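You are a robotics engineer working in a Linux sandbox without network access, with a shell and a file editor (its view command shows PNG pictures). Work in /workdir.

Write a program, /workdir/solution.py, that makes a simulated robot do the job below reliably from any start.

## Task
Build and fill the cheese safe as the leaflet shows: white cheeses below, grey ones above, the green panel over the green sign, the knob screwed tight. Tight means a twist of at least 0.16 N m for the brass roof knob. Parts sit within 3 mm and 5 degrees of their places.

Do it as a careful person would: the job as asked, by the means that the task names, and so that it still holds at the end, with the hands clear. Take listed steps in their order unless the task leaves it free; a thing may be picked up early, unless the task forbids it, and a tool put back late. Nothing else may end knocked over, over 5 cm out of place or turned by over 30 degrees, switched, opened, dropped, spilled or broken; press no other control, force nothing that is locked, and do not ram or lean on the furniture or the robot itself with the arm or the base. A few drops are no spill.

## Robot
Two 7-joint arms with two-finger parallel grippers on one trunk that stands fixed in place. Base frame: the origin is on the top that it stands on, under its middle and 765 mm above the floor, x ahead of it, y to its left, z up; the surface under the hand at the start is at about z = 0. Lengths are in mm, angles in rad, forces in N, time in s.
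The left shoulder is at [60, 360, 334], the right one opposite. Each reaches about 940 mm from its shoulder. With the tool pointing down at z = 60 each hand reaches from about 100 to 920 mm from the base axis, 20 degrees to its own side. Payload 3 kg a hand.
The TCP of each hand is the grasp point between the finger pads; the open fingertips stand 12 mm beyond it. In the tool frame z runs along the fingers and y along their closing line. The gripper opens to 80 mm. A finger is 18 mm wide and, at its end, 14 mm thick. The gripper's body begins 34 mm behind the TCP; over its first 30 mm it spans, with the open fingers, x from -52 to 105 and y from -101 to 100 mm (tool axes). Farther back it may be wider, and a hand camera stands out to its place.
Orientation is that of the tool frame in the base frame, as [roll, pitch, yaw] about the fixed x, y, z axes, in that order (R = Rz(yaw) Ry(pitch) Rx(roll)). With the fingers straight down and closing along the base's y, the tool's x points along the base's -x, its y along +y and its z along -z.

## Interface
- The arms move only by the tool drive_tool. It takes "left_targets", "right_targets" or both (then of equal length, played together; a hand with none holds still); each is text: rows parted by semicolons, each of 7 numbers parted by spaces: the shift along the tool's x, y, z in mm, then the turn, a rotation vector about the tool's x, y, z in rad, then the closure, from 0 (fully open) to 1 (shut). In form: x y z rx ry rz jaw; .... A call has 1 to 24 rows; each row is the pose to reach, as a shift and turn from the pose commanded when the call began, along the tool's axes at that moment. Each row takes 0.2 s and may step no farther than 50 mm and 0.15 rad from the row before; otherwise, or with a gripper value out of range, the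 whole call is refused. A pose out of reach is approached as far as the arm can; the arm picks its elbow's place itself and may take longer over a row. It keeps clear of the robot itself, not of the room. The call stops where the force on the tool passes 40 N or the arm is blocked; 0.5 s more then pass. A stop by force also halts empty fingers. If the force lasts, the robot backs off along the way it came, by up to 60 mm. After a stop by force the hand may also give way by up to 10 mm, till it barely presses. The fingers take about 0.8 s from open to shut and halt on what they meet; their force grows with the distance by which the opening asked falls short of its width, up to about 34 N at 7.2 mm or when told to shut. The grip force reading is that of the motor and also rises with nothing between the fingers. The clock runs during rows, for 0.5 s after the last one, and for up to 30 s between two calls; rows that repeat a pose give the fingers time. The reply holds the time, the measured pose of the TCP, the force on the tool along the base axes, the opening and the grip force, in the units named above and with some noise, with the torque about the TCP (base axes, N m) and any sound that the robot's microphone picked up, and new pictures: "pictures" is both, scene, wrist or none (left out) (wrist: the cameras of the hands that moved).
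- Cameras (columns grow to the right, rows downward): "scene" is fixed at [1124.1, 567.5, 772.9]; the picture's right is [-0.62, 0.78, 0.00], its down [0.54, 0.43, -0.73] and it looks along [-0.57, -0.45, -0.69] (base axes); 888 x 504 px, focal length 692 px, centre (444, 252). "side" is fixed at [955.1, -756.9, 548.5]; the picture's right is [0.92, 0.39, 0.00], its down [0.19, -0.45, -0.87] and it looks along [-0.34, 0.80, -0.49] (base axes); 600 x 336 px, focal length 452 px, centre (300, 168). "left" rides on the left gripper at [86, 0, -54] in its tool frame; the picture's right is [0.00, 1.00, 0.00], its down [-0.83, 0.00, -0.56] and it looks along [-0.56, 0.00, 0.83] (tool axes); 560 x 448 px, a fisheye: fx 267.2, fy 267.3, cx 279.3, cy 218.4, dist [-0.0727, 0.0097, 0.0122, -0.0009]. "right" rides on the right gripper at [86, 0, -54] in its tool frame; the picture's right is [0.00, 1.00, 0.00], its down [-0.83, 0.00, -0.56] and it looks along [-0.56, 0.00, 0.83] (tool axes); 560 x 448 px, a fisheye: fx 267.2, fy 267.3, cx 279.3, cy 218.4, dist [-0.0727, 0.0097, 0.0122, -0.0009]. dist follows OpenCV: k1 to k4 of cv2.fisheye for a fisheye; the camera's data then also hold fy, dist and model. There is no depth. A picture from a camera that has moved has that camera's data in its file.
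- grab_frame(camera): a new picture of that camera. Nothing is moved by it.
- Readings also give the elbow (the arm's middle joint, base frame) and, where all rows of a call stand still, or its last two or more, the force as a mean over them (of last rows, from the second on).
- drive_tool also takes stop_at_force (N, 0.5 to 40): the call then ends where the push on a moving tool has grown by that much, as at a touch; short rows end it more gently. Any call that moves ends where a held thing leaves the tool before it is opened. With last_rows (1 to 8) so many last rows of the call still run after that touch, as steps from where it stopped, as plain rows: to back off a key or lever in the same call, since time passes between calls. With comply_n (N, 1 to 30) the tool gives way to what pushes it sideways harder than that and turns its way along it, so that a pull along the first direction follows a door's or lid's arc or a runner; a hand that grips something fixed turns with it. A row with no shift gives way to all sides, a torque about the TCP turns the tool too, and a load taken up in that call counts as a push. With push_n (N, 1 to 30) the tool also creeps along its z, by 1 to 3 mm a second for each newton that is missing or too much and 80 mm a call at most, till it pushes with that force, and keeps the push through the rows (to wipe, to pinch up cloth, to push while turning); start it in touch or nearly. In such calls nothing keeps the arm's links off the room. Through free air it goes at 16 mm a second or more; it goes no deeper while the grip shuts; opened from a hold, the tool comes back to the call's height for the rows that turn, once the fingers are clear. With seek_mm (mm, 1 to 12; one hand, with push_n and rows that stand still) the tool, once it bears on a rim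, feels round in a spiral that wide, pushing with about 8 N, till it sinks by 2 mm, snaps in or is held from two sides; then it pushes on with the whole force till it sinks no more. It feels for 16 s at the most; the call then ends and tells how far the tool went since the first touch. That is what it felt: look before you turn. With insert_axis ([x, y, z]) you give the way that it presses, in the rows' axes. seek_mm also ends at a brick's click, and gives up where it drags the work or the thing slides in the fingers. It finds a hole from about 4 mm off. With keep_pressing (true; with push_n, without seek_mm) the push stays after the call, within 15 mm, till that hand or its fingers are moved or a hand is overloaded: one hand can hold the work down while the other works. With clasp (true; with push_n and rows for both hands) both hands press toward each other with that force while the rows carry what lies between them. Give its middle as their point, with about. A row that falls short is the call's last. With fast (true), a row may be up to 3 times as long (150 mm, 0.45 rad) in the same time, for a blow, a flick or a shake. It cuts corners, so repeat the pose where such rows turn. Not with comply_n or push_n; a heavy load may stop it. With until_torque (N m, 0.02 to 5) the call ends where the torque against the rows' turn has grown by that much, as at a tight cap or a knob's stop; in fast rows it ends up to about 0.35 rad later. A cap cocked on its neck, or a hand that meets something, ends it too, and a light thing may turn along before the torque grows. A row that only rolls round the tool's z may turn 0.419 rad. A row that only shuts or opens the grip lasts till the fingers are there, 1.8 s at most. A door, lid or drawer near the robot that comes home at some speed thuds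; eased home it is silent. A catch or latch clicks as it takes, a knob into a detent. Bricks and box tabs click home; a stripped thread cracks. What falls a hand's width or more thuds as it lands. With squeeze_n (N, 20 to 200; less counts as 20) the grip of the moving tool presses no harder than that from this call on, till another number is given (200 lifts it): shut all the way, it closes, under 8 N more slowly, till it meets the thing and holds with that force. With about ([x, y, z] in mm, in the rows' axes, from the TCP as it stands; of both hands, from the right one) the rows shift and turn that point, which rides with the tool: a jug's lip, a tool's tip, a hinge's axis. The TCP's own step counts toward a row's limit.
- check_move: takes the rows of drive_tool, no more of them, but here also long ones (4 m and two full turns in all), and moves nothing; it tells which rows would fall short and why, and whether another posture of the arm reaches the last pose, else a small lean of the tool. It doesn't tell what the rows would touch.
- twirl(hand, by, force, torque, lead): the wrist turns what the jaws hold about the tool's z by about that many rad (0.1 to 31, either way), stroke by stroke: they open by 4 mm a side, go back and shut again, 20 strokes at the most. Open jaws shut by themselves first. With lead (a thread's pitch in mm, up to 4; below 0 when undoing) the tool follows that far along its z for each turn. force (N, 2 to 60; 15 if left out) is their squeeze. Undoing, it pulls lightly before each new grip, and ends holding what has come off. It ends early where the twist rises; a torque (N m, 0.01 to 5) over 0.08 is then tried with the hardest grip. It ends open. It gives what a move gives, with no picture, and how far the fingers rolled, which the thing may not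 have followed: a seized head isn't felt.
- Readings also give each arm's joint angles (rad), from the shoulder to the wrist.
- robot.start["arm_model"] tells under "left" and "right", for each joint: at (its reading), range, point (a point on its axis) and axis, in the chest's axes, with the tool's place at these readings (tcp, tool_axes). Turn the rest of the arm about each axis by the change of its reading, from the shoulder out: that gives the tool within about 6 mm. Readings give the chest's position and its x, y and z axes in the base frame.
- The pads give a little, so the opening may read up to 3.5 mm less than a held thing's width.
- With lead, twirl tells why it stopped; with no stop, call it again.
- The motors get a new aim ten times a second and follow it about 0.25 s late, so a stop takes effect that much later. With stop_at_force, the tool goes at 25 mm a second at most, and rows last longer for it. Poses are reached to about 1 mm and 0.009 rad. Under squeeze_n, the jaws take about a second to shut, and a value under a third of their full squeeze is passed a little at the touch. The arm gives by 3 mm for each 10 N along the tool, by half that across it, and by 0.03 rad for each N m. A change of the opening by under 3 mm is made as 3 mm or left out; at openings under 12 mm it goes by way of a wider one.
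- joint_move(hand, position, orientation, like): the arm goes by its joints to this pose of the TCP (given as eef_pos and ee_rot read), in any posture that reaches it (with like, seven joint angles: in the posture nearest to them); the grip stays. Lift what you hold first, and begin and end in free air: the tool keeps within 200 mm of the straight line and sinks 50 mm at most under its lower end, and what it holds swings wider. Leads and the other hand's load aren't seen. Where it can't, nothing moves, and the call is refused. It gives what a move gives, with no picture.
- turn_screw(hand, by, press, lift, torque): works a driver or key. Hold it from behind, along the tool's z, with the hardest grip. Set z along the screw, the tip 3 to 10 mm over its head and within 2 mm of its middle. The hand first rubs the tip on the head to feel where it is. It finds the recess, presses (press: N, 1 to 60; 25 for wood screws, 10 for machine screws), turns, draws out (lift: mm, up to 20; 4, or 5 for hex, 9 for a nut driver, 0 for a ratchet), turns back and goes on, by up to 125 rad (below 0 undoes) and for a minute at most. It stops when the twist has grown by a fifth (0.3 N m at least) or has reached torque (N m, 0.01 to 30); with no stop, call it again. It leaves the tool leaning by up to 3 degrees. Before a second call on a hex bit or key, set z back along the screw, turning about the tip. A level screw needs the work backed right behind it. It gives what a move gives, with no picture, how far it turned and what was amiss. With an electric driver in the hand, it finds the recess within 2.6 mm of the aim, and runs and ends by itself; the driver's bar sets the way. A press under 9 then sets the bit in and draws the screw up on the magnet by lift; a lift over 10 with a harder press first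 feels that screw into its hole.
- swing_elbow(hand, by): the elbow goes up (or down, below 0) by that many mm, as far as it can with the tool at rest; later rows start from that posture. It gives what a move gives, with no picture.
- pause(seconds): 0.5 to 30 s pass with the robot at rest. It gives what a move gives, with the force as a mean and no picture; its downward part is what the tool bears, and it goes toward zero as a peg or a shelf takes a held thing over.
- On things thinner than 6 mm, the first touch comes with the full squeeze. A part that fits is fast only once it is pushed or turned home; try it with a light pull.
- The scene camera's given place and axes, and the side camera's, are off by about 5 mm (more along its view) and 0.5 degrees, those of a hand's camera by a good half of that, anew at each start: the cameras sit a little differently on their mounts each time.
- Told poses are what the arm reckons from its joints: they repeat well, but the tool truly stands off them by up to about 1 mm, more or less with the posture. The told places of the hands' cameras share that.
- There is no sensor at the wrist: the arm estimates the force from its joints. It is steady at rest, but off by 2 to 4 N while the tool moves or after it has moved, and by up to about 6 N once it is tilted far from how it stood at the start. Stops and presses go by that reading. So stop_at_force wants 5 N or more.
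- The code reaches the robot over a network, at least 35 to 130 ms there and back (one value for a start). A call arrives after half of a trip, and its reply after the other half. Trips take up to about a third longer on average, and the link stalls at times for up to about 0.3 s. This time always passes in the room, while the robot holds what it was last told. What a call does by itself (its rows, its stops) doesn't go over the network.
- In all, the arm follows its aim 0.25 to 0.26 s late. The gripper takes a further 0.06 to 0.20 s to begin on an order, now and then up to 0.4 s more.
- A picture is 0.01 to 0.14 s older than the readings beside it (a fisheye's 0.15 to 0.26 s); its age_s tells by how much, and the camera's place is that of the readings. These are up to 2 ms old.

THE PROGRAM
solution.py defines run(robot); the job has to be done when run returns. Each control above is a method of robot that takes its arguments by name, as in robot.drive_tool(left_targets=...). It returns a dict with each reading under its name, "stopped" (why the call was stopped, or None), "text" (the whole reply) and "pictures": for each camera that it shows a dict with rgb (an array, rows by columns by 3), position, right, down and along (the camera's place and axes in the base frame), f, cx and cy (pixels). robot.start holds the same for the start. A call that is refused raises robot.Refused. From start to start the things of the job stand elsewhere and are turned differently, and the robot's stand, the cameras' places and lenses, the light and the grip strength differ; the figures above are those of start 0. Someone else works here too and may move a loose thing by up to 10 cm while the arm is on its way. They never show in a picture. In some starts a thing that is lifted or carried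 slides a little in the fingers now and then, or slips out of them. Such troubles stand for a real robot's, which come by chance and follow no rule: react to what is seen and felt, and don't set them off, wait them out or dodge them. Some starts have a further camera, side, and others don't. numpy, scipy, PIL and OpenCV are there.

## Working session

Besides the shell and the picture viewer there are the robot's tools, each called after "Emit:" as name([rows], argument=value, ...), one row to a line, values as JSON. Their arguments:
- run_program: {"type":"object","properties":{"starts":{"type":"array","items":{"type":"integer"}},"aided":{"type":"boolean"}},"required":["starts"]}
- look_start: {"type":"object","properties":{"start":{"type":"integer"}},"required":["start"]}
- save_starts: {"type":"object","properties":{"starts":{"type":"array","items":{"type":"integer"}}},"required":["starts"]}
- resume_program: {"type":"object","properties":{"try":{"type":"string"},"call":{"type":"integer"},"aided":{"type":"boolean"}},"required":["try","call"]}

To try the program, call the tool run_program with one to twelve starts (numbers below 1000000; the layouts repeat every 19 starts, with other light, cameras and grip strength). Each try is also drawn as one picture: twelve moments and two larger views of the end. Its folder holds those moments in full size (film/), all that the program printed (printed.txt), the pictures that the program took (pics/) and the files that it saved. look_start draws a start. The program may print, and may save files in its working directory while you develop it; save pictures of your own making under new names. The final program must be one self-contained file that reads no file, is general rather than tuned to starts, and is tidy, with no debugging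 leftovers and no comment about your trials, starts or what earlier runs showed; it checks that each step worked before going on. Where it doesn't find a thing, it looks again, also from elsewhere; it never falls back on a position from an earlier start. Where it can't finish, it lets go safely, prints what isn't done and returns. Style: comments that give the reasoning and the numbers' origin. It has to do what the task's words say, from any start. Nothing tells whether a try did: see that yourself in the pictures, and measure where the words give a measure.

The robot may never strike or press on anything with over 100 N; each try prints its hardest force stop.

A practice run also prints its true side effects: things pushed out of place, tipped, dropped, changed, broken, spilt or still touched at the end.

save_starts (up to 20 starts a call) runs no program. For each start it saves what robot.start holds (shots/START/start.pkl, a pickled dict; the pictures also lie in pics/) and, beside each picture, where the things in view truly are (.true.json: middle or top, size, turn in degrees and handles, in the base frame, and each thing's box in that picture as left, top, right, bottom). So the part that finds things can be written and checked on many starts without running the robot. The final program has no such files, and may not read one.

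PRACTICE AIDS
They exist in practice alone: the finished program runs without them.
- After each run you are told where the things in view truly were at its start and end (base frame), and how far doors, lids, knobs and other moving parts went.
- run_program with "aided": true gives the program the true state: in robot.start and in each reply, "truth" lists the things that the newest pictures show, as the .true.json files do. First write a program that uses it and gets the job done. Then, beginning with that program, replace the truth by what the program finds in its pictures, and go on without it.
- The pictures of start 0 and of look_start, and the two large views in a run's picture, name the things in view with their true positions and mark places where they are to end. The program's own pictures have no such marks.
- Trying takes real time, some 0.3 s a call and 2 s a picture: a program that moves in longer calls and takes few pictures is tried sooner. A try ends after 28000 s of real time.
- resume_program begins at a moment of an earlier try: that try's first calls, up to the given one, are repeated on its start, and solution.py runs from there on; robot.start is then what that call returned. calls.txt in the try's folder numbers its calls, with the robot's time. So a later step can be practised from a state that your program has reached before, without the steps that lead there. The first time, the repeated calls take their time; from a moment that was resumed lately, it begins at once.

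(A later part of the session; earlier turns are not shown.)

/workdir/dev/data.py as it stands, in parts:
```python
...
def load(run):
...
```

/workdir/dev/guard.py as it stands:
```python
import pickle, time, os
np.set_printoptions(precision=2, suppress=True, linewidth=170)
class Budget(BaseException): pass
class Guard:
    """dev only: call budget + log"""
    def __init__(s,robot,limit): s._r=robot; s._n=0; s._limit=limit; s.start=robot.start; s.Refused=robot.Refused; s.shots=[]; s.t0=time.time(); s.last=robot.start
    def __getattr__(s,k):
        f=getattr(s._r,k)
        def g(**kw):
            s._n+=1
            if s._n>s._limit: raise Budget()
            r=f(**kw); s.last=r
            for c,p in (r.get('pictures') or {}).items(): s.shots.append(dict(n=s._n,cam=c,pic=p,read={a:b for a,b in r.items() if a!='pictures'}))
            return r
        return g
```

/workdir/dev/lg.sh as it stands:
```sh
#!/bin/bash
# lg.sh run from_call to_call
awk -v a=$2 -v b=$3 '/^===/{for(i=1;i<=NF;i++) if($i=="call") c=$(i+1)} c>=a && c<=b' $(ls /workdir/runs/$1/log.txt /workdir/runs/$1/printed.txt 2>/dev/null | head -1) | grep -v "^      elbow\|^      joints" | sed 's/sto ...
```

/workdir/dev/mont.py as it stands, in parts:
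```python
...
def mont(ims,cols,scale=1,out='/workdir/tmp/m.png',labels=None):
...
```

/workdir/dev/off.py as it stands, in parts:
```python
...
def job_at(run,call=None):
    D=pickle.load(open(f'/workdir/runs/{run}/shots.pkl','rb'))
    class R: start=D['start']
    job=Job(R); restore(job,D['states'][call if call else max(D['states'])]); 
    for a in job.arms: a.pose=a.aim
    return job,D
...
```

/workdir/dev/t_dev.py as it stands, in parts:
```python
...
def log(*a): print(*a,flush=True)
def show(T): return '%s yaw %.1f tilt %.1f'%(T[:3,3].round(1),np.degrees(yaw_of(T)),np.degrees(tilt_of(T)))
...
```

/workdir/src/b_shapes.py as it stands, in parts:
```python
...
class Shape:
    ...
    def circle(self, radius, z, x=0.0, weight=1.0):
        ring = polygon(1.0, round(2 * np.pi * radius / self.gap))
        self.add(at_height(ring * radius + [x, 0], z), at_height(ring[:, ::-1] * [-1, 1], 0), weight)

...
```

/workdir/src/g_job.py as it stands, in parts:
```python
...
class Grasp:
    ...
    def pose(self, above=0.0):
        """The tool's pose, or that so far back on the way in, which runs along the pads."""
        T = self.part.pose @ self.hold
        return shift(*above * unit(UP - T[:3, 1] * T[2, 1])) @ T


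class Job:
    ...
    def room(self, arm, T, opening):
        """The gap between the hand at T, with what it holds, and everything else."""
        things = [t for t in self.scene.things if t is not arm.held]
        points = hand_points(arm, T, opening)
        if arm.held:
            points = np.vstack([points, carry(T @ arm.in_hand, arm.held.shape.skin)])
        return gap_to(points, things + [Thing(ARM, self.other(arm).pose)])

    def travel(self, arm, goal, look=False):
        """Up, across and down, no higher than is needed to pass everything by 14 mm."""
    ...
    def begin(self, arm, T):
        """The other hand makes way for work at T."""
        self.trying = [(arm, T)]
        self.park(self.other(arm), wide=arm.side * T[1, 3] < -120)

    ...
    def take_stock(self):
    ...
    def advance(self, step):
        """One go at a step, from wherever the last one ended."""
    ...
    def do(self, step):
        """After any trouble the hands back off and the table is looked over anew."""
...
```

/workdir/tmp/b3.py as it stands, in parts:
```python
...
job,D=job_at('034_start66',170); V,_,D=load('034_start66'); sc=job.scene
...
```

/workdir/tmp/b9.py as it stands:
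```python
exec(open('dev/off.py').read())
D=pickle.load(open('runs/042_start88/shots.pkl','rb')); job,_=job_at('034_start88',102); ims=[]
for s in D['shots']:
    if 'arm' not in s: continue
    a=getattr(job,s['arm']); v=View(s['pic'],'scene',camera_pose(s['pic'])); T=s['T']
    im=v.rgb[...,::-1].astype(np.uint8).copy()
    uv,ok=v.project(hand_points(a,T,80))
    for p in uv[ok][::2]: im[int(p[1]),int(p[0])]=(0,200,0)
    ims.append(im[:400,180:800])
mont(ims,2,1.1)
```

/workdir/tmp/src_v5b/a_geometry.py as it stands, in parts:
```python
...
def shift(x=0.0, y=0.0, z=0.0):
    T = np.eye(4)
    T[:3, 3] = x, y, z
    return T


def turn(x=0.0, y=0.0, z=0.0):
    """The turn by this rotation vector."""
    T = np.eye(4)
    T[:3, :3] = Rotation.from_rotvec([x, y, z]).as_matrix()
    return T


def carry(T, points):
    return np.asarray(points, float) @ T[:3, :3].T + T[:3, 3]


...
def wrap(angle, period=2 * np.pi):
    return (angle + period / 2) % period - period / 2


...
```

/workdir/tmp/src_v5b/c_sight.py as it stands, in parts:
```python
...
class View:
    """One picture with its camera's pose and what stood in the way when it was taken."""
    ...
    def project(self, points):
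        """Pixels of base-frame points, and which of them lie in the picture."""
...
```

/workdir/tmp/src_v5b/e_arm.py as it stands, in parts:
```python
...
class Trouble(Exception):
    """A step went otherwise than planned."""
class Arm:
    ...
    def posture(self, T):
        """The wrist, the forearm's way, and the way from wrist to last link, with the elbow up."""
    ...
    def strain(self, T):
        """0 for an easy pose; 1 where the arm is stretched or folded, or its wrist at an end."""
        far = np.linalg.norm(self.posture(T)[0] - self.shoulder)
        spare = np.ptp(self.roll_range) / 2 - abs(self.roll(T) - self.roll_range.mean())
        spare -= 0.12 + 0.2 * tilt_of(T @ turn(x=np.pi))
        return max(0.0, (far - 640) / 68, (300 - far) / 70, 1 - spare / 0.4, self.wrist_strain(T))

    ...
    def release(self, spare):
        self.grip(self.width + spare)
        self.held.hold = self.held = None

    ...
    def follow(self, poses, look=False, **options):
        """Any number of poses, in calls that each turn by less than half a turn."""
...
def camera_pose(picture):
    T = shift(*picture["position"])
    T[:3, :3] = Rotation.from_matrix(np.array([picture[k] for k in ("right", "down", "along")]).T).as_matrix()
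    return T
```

View /workdir/tmp/m.png

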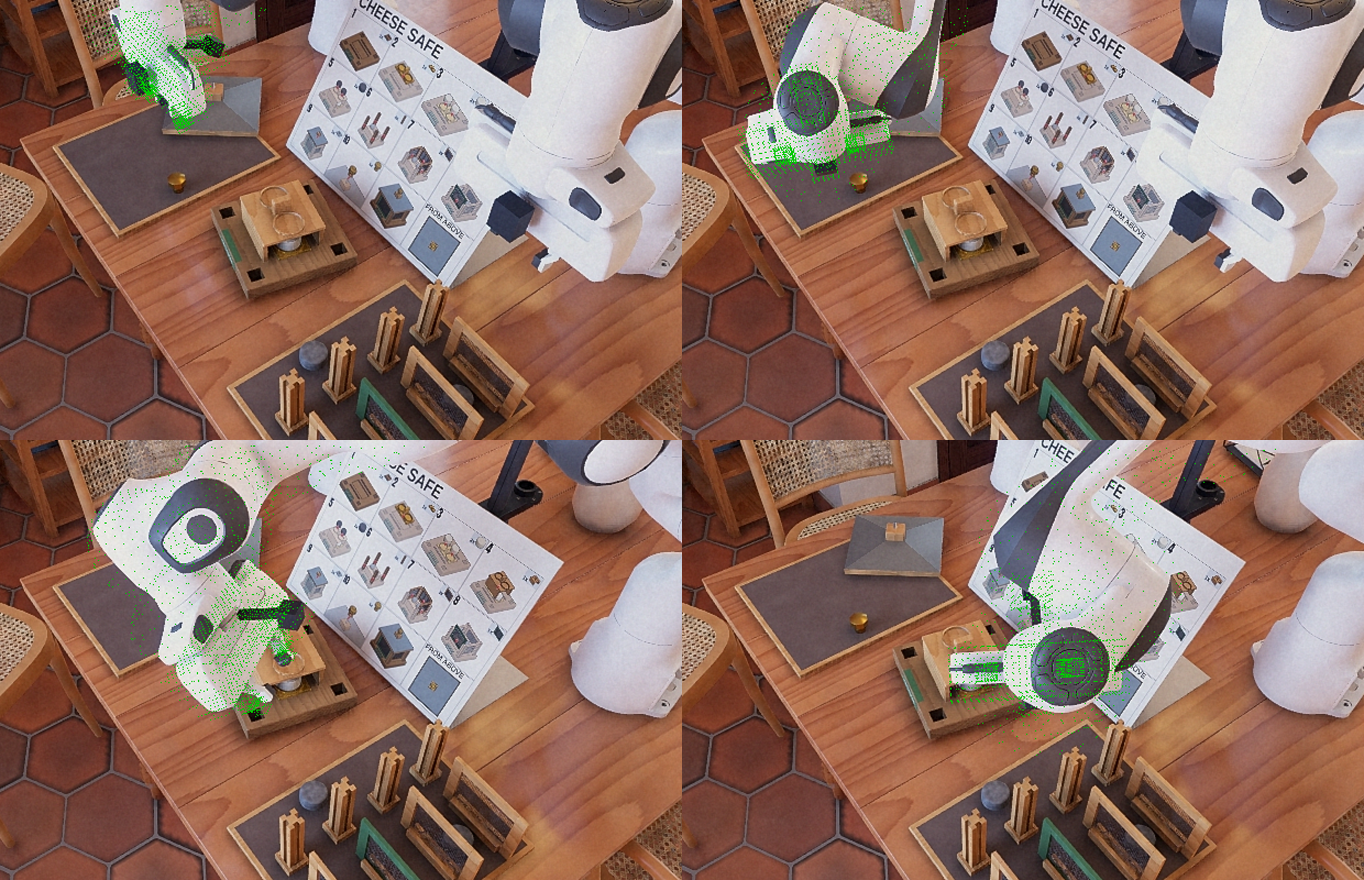

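```bash
cd /workdir && sed -n '/^def hand_points/,/return np.vstack/p' src/f_scene.py; ls -la tmp/m.png tmp/plans_v6.txt; cat tmp/plans_v6.txt; diff <(sed 's/[0-9]*s//g' tmp/plans_v6.txt) <(sed 's/[0-9]*s//g' tmp/plans_new.txt); python tmp/b9.py; cp tmp/m.png tmp/m2.png
```

```text
def hand_points(arm, T, opening):
    """Points on the fingers, the hand, the last link and the wrist, with the tool at T."""
    parts = [carry(T @ F, FINGER_SKIN) for F in finger_poses(opening)] + [carry(T, HAND_SKIN)]
    # The last link is 45 mm in radius with a bulge to 92 mm.
    parts += [carry(T, BALL * [92, 92, 45] - [0, 0, 150]), carry(T, BALL * 60 - [0, 0, arm.FLANGE + 25])]
    # The forearm comes to the wrist from its inner side. The radii include 12 mm for the elbow's swing.
    wrist, forearm, out = arm.posture(T)
    inner = arm.side * np.cross(T[:3, 2], out)
    for back, aside, radius in ((0, 0, 68), (0, 82, 64), (95, 80, 55), (185, 40, 65), (270, 0, 72)):
        parts.append(wrist - back * forearm + aside * inner + radius * BALL)
    return np.vstack(parts)
-rw-r--r-- 1 agent agent 2303240 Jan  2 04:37 tmp/m.png
-rw-r--r-- 1 agent agent     762 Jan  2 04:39 tmp/plans_v6.txt
0 11s 
1 14s 
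2 22s ROOM for grey cheese: left post p0 [445. 310.] -> [698. 232.   8.] (3s)
3 16s white c:l p45 g3.2 s0.0 e2 | knob:r p1 g3.1 s0.7 e0
4 13s grey ch:l p30 g4.2 s0.8 e2
5 14s 
6 11s 
7 16s grey ch:l p30 g4.2 s0.9 e2
8 15s 
9 15s ROOM for knob: right knob p20 [ 530. -166.] -> [ 538. -264.    8.] (1s)
10 15s white c:l p15 g2.8 s0.0 e2 | white c:l p45 g2.2 s0.2 e2 | knob:r p1 g3.3 s0.0 e0
11 13s 
12 26s ROOM for grey cheese: left plain panel p0 [447. 413.] -> [602. 248.   8.] (8s) | grey ch:l p38 g2.5 s0.9 e2
13 26s ROOM for grey cheese: left post p0 [685. 304.] -> [426. 248.   8.] (4s)
15 15s 
16 17s grey ch:l p45 g2.0 s0.0 e2
17 26s ROOM for white cheese: left post p0 [605. 306.] -> [714. 168.   0.] (10s)
18 14s white c:l p30 g3.2 s0.1 e2
```

View /workdir/tmp/m2.png

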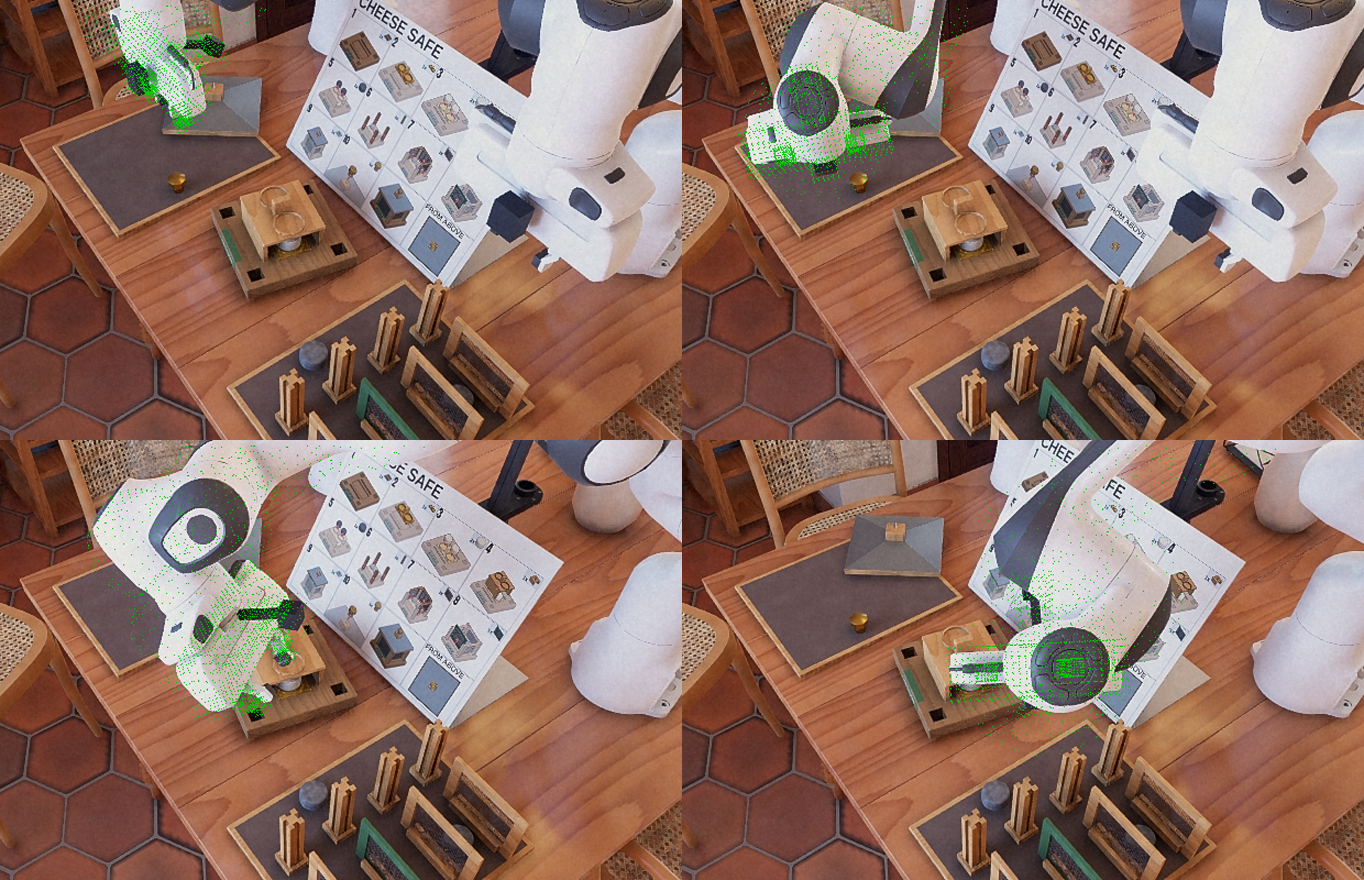

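```bash
cd /workdir && cat > tmp/b11.py <<'E'
exec(open('dev/off.py').read())
D=pickle.load(open('runs/042_start88/shots.pkl','rb')); job,_=job_at('034_start88',102); ims=[]
S=[s for s in D['shots'] if 'arm' in s]
D2=pickle.load(open('runs/041_start88/shots.pkl','rb')); j2,_=job_at('040_start88',146); s=D2['shots'][0]; s['arm']='left'; s['T']=j2.left.aim
for s in [S[1],S[2],S[3],s]:
    a=getattr(job,s['arm']); v=View(s['pic'],'scene',camera_pose(s['pic'])); T=s['T']
    im=cv2.copyMakeBorder(v.rgb[...,::-1].astype(np.uint8),60,0,0,0,cv2.BORDER_CONSTANT)
    w,f,o=a.posture(T); inner=a.side*np.cross(T[:3,2],o); print(s['arm'],a.side,inner.round(2))
    for back,aside,r in ((0,0,68),(0,82,64),(95,80,55),(185,40,65),(270,0,72)):
        p=w-back*f+aside*inner; uv=v.project(p[None])[0][0]+[0,60]; R=r*692/((p-v.eye)@v.pose[:3,2])
        cv2.circle(im,tuple(uv.astype(int)),int(R),(0,200,0) if aside else (255,0,0),2)
    ims.append(im[:400,180:700])
mont(ims,2,1.0,out='tmp/m3.png')
E
python tmp/b11.py
```

```text
right -1.0 [-0.63  0.69 -0.35]
left 1.0 [-0.6  -0.75 -0.28]
left 1.0 [ 0.37 -0.81  0.44]
left 1.0 [-0.69  0.11 -0.71]
```

View /workdir/tmp/m3.png

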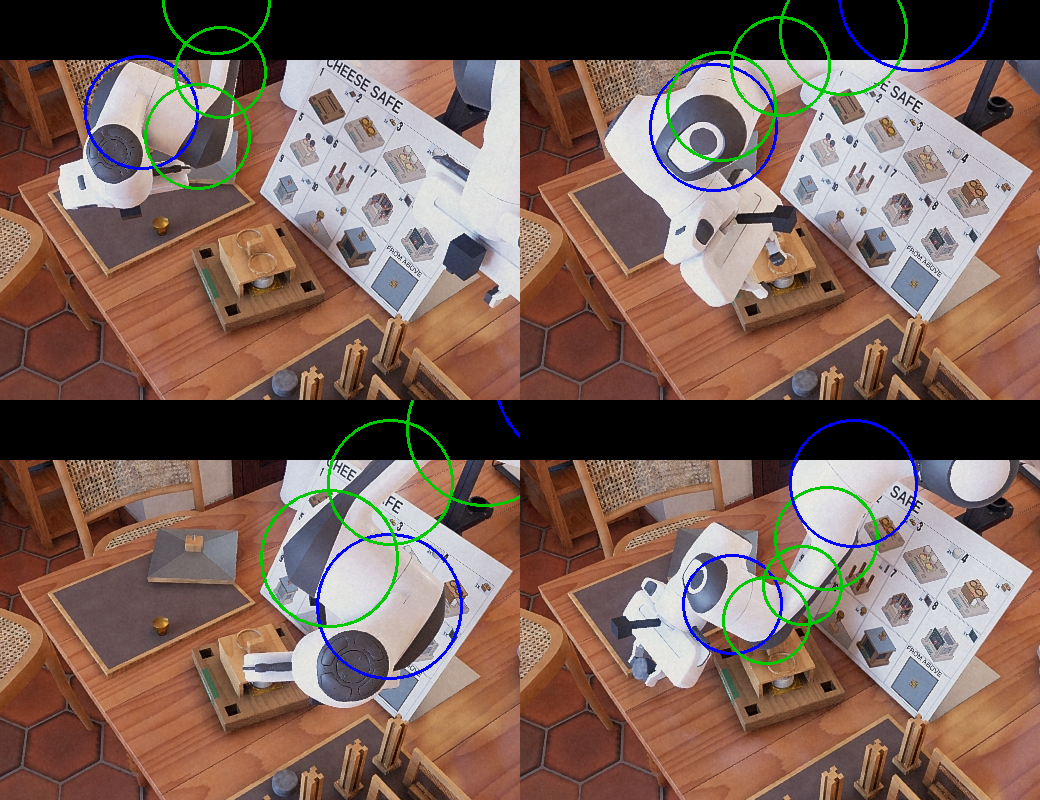

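```bash
cd /workdir && cat >> dev/t_dev.py <<'E'
def stage(job,k,drops):
    """dev: instead of setting the part of step k in, drop it at each of these pivots in turn"""
    place=Job.place; drops=list(drops); count=[0]
    def fake(self,a,step):
        if not drops: return place(self,a,step)
        p=drops.pop(0); p=carry(self.scene.base.pose,p[1:]) if p[0]=='b' else np.array(p,float); part=a.held; best=None
        for yaw in np.arange(12)*np.pi/6:
            T=turn(z=yaw)@a.aim; T=shift(*(p-carry(T@a.in_hand,part.shape.pivot)))@T
            c=a.strain(T)*20-min(self.room(a,T,a.opening+12),15)+0.5*abs(wrap(yaw))
            if best is None or c<best[0]: best=c,T
        T=best[1]; self.begin(a,T); self.travel(a,T); log('DROP',part.name,show(part.pose),'room %.0f'%self.room(a,T,a.opening))
        a.release(12); a.follow([a.aim]*4); self.scene.things.remove(part); self.trying=[]; count[0]=0
        raise Trouble('DROPPED')
    Job.place=fake; step=job.steps[k]
    while not step.done and count[0]<7:
        count[0]+=1
        try:
            if job.unsure: job.take_stock()
            job.advance(step)
        except Trouble as e: log('%s: %s'%(step.name,e)); job.failed+=job.trying; job.trying,job.unsure=[],True
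    Job.place=place
    if not step.done: raise Budget()
E
python dev/build.py guard.py t_dev.py; python - <<'E'
import json
pre="stage(job,5,[('b',75,0,80),('b',30,32,120),('b',0,-76,80),(400,-270,90),(565,300,150)])"
json.dump(dict(steps=6,resume=['034_start88',134],budget=480,echo=0,pre=pre),open('/workdir/tmp/cfg.json','w'))
E
```

```text
1999 lines
```

Emit:
resume_program(try="034_start88", call=134)

```text
start 88: the program ran to its end; ended at 840 s after 211 calls; force stops 0; side effects: none; picture: runs/043_start88/film.png
truly, at the start (base frame, mm): cheese safe base middle [506.0, 34.0, 14.0], turned 75.0 degrees; goat cheese dish middle [685.0, -214.0, 26.0], turned 173.0 degrees; cheese safe shelf middle [653.0, -337.0, 48.0], turned 89.0 degrees; white goat cheese middle [684.0, 245.0, 19.0], turned 89.0 degrees; white goat cheese middle [524.0, 248.0, 19.0], turned 89.0 degrees; ash goat cheese middle [604.0, 246.0, 19.0], turned 89.0 degrees; ash goat cheese middle [490.0, 418.0, 19.0], turned 87.0 degrees; grooved corner post middle [685.0, 304.0, 66.0], turned 89.0 degrees; grooved corner post middle [605.0, 306.0, 66.0], turned 89.0 degrees; grooved corner post middle [525.0, 308.0, 66.0], turned 89.0 degrees; grooved corner post middle [445.0, 310.0, 66.0], turned 89.0 degrees; plain gauze panel middle [447.0, 413.0, 55.0], turned 89.0 degrees; plain gauze panel middle [527.0, 412.0, 55.0], turned 89.0 degrees; plain gauze panel middle [687.0, 408.0, 55.0], turned 89.0 degrees; green gauze panel middle [607.0, 410.0, 55.0], turned 89.0 degrees; cheese safe roof middle [411.0, -320.0, 34.0], turned 143.0 degrees
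truly, at the end (base frame, mm): cheese safe base middle [506.0, 34.0, 14.0], turned 75.0 degrees; goat cheese dish middle [505.0, 34.0, 41.0], turned -105.0 degrees; cheese safe shelf middle [505.0, 34.0, 63.0], turned 75.0 degrees; white goat cheese middle [498.0, 5.0, 42.0], turned 44.0 degrees; white goat cheese middle [513.0, 63.0, 42.0], turned -106.0 degrees; ash goat cheese middle [498.0, 5.0, 85.0], turned 74.0 degrees; ash goat cheese middle [224.0, -172.0, 20.0], turned -104.0 degrees; grooved corner post middle [685.0, 305.0, 66.0], turned 89.0 degrees; grooved corner post middle [605.0, 306.0, 66.0], turned 89.0 degrees; grooved corner post middle [525.0, 308.0, 66.0], turned 89.0 degrees; grooved corner post middle [445.0, 310.0, 66.0], turned 89.0 degrees; plain gauze panel middle [603.0, 247.0, 55.0], turned 0.0 degrees; plain gauze panel middle [527.0, 412.0, 55.0], turned 89.0 degrees; plain gauze panel middle [687.0, 409.0, 55.0], turned 89.0 degrees; green gauze panel middle [607.0, 410.0, 55.0], turned 89.0 degrees; cheese safe roof middle [411.0, -320.0, 34.0], turned 143.0 degrees
done 5/16 real 528 calls 345 ['DROPPED@149', 'DROPPED@177', 'DROPPED@206', 'DROPPED@237', 'no grey cheese can be reached@252', 'no grey cheese can be reached@268', 'no grey cheese can be reached@284', 'no grey cheese can be reached@298', 'no grey cheese can be reached@314', 'no grey cheese can be reached@330', 'no grey cheese can be reached@345']
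```

```bash
cd /workdir && cat > dev/sh.sh <<'E'
#!/bin/bash
# short log: sh.sh run from to
bash /workdir/dev/lg.sh $1 $2 $3 ${4:-130} | grep -v "spot\|^ look\|^ held\|^ safe\|^ settled\|^ grip\|^ between\|^ tried\|^ down\|^=== advance"
E
bash dev/sh.sh 043_start88 134 900
```

```text
plan grey cheese for seat left [490.5 418. 8.] yaw -0.0 tilt 0.0 hand 5] yaw 165.0 tilt 45.0 open 56 cost 16.9
DROP grey cheese [525. 107.1 68.7] yaw -120.0 tilt 0.2 room 0
grey cheese: DROPPED
=== take_stock call 149 t 353 real 38
 found cheese [558.8 179.1 0.] yaw 0.0 tilt 0.0 1.27
plan grey cheese for seat left [558.8 179.1 0.] yaw 0.0 tilt 0.0 hand 5] yaw -90.0 tilt 30.0 open 56 cost 5.6
DROP grey cheese [481.8 71.4 108.8] yaw 29.9 tilt 0.1 room 11
grey cheese: DROPPED
=== take_stock call 177 t 425 real 113
 found cheese [478. 72.3 76.5] yaw 0.0 tilt 5.4 1.23
plan grey cheese for seat left [478. 72.3 76.5] yaw 0.0 tilt 5.4 hand .9] yaw -75.0 tilt 5.4 open 56 cost 2.8
DROP grey cheese [580.3 16.7 68.8] yaw 60.2 tilt 9.0 room 5
grey cheese: DROPPED
=== take_stock call 206 t 497 real 188
 found cheese [659.6 3.2 0.] yaw 0.0 tilt 0.0 1.29
plan grey cheese for seat right [659.6 3.2 0.] yaw 0.0 tilt 0.0 hand 9.5] yaw 30.0 tilt 0.0 open 56 cost 2.2
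DROP grey cheese [399.1 -269.4 78.4] yaw 0.1 tilt 0.2 room 22
grey cheese: DROPPED
=== take_stock call 237 t 574 real 265
 found cheese [211.9 -171.1 20.] yaw -4.0 tilt 90.0 1.27
grey cheese: no grey cheese can be reached
=== take_stock call 252 t 600 real 305
grey cheese: no grey cheese can be reached
=== take_stock call 268 t 649 real 348
grey cheese: no grey cheese can be reached
=== take_stock call 284 t 687 real 388
grey cheese: no grey cheese can be reached
=== take_stock call 298 t 726 real 422
grey cheese: no grey cheese can be reached
=== take_stock call 314 t 765 real 458
grey cheese: no grey cheese can be reached
=== take_stock call 330 t 802 real 494
grey cheese: no grey cheese can be reached
BUDGET call 345
done 5/16 real 528 calls 345 ['DROPPED@149', 'DROPPED@177', 'DROPPED@206', 'DROPPED@237', 'no grey cheese can be reached@252', 'no
```

```bash
cd /workdir && sed -i 's/count\[0\]<7/count[0]<4/' dev/t_dev.py && python dev/build.py guard.py t_dev.py; python - <<'E'
import json
pre="""
stage(job,0,[(620,-100,70),('b',-30,-60,80),('b',8,10,60)])
for s in job.steps[1:3]: job.do(s)
stage(job,3,[(620,-200,100),('b',-90,-30,120),('b',10,12,115)])
"""
json.dump(dict(steps=4,resume=['034_start88',32],budget=480,echo=0,pre=pre),open('/workdir/tmp/cfg.json','w'))
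E
```

```text
1999 lines
```

Emit:
resume_program(try="034_start88", call=32)

```text
start 88: the program ran to its end; ended at 687 s after 259 calls; force stops 0; side effects: none; picture: runs/044_start88/film.png
truly, at the start (base frame, mm): cheese safe base middle [506.0, 34.0, 14.0], turned 75.0 degrees; goat cheese dish middle [685.0, -214.0, 26.0], turned 173.0 degrees; cheese safe shelf middle [653.0, -337.0, 48.0], turned 89.0 degrees; white goat cheese middle [684.0, 245.0, 19.0], turned 89.0 degrees; white goat cheese middle [524.0, 248.0, 19.0], turned 89.0 degrees; ash goat cheese middle [604.0, 246.0, 19.0], turned 89.0 degrees; ash goat cheese middle [490.0, 418.0, 19.0], turned 87.0 degrees; grooved corner post middle [685.0, 304.0, 66.0], turned 89.0 degrees; grooved corner post middle [605.0, 306.0, 66.0], turned 89.0 degrees; grooved corner post middle [525.0, 308.0, 66.0], turned 89.0 degrees; grooved corner post middle [445.0, 310.0, 66.0], turned 89.0 degrees; plain gauze panel middle [447.0, 413.0, 55.0], turned 89.0 degrees; plain gauze panel middle [527.0, 412.0, 55.0], turned 89.0 degrees; plain gauze panel middle [687.0, 408.0, 55.0], turned 89.0 degrees; green gauze panel middle [607.0, 410.0, 55.0], turned 89.0 degrees; cheese safe roof middle [411.0, -320.0, 34.0], turned 143.0 degrees
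truly, at the end (base frame, mm): cheese safe base middle [506.0, 34.0, 14.0], turned 75.0 degrees; goat cheese dish middle [506.0, 35.0, 41.0], turned -104.0 degrees; cheese safe shelf middle [506.0, 35.0, 63.0], turned 75.0 degrees; white goat cheese middle [498.0, 5.0, 42.0], turned 44.0 degrees; white goat cheese middle [514.0, 64.0, 42.0], turned 90.0 degrees; ash goat cheese middle [604.0, 246.0, 19.0], turned 89.0 degrees; ash goat cheese middle [490.0, 418.0, 19.0], turned 87.0 degrees; grooved corner post middle [685.0, 304.0, 66.0], turned 89.0 degrees; grooved corner post middle [605.0, 306.0, 66.0], turned 89.0 degrees; grooved corner post middle [525.0, 308.0, 66.0], turned 89.0 degrees; grooved corner post middle [445.0, 310.0, 66.0], turned 89.0 degrees; plain gauze panel middle [447.0, 413.0, 55.0], turned 89.0 degrees; plain gauze panel middle [527.0, 412.0, 55.0], turned 89.0 degrees; plain gauze panel middle [687.0, 408.0, 55.0], turned 89.0 degrees; green gauze panel middle [607.0, 410.0, 55.0], turned 89.0 degrees; cheese safe roof middle [411.0, -320.0, 34.0], turned 143.0 degrees
done 4/16 real 684 calls 291 ['DROPPED@43', 'DROPPED@71', 'DROPPED@99', 'the white cheese is not where it was@154', 'DROPPED@196', 'DROPPED@225', 'DROPPED@255']
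```

```bash
cd /workdir && bash dev/sh.sh 044_start88 0 900
```

```text
plan dish for seat right [685.1 -213.7 8.] yaw 173.1 tilt 0.0 hand 6.5] yaw 83.1 tilt 0.0 open 28 cost 0.2
DROP dish [619.9 -100.7 62.6] yaw 172.9 tilt 0.1 room 27
dish: DROPPED
=== take_stock call 43 t 82 real 18
 found dish [620.8 -100.9 19.9] yaw 173.9 tilt 9.6 1.08
plan dish for seat right [620.8 -100.9 19.9] yaw 173.9 tilt 9.6 hand 8.] yaw 83.9 tilt 9.6 open 28 cost 1.2
DROP dish [554.3 -9. 72.1] yaw 174.5 tilt 10.5 room 34
dish: DROPPED
=== take_stock call 71 t 149 real 80
 found dish [553.9 -7.9 28.9] yaw 173.2 tilt 0.5 1.21
plan dish for seat right [553.9 -7.9 28.9] yaw 173.2 tilt 0.5 hand 7.4] yaw 83.2 tilt 0.5 open 28 cost 0.1
DROP dish [498. 45.7 52.4] yaw 173.5 tilt 0.5 room 24
dish: DROPPED
=== take_stock call 99 t 217 real 146
 found dish [498.5 45.7 28.] yaw 173.5 tilt 0.5 1.25
plan dish for seat left [498.5 45.7 28.] yaw 173.5 tilt 0.5 hand .5] yaw -96.5 tilt 0.5 open 28 cost 0.2
 stop: touch r6 short [-0.4 0.1 5.1] [0.1 0. 0.4] F [-0.5 1.2 -0.7] T [-0.01, -0.06, 0.36] 
 check 0.77 free 0.77 [0.4 -0.1 0.3] [0.2 -0.1 0.4]
plan white cheese for seat left [684.1 244.1 8.] yaw 0.0 tilt 0.0 hand 5] yaw -45.0 tilt 30.0 open 56 cost 6.3
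 check 0.91 free 0.92 [0.3 -0.2 0.5] [-0.4 0.2 0.]
plan white cheese for seat left [524.2 247.8 8.] yaw 0.0 tilt 0.0 hand] yaw -105.0 tilt 45.0 open 56 cost 6.7
white cheese: the white cheese is not where it was; looking again.
=== take_stock call 154 t 347 real 279
 gone: white cheese [524.2 241.5 8.] yaw 0.0 tilt 0.0
 found cheese [447.2 245.8 8.] yaw -0.0 tilt 0.0 1.48
plan white cheese for seat left [447.2 245.8 8.] yaw -0.0 tilt 0.0 hand 5] yaw -90.0 tilt 38.0 open 56 cost 6.6
 check 0.90 free 0.92 [0.2 0.3 0.4] [-0.3 -0.1 0.]
plan shelf for seat right [653.3 -336.9 8.] yaw 88.8 tilt 0.0 hand 9.5] yaw -1.2 tilt 0.0 open 28 cost 0.3
DROP shelf [619.9 -199. 61.2] yaw 88.8 tilt 0.5 room 20
shelf: DROPPED
=== take_stock call 196 t 450 real 380
 gone: knob [584.7 -164.8 8.] yaw 21.6 tilt 0.0
 found shelf [607.9 -198.7 8.] yaw 97.2 tilt 0.0 1.24
 found knob [509. 386.6 78.1] yaw -0.3 tilt 2.1 0.76
plan shelf for seat right [607.9 -198.7 8.] yaw 97.2 tilt 0.0 hand 79.5] yaw 7.2 tilt 0.0 open 28 cost 0.3
DROP shelf [511.5 -60.5 79.8] yaw 97.2 tilt 0.2 room 31
shelf: DROPPED
=== take_stock call 225 t 524 real 473
 gone: knob [510.4 379.9 78.1] yaw -0.8 tilt 2.1
 found shelf [511. -60.5 27.7] yaw 97.2 tilt 0.4 1.18
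 found knob [585.1 -163.5 8.] yaw 22.1 tilt 0.0 1.22
plan shelf for seat right [511. -60.5 27.7] yaw 97.2 tilt 0.4 hand 99.2] yaw 7.2 tilt 0.4 open 28 cost 0.5
DROP shelf [496.4 47.8 74.9] yaw 97.4 tilt 0.4 room 18
shelf: DROPPED
=== take_stock call 255 t 600 real 571
 found shelf [499.7 49.3 29.3] yaw 93.4 tilt 2.0 1.23
plan shelf for seat left [499.7 49.3 29.3] yaw 93.4 tilt 2.0 hand 00.7] yaw 3.4 tilt 2.0 open 28 cost 0.7
 stop: touch r6 short [0.4 0.2 3.8] [0. -0. 0.] F [-0.1 0. 1.5] T [-0.02, 0.0, 0.44] 
 check 0.69 free 0.69 [1.3 -0.1 -0.2] [-0.1 -0.5 -0.1]
done 4/16 real 684 calls 291 ['DROPPED@43', 'DROPPED@71', 'DROPPED@99', 'the white cheese is not where it was@154', 'DROPPED@196',
```

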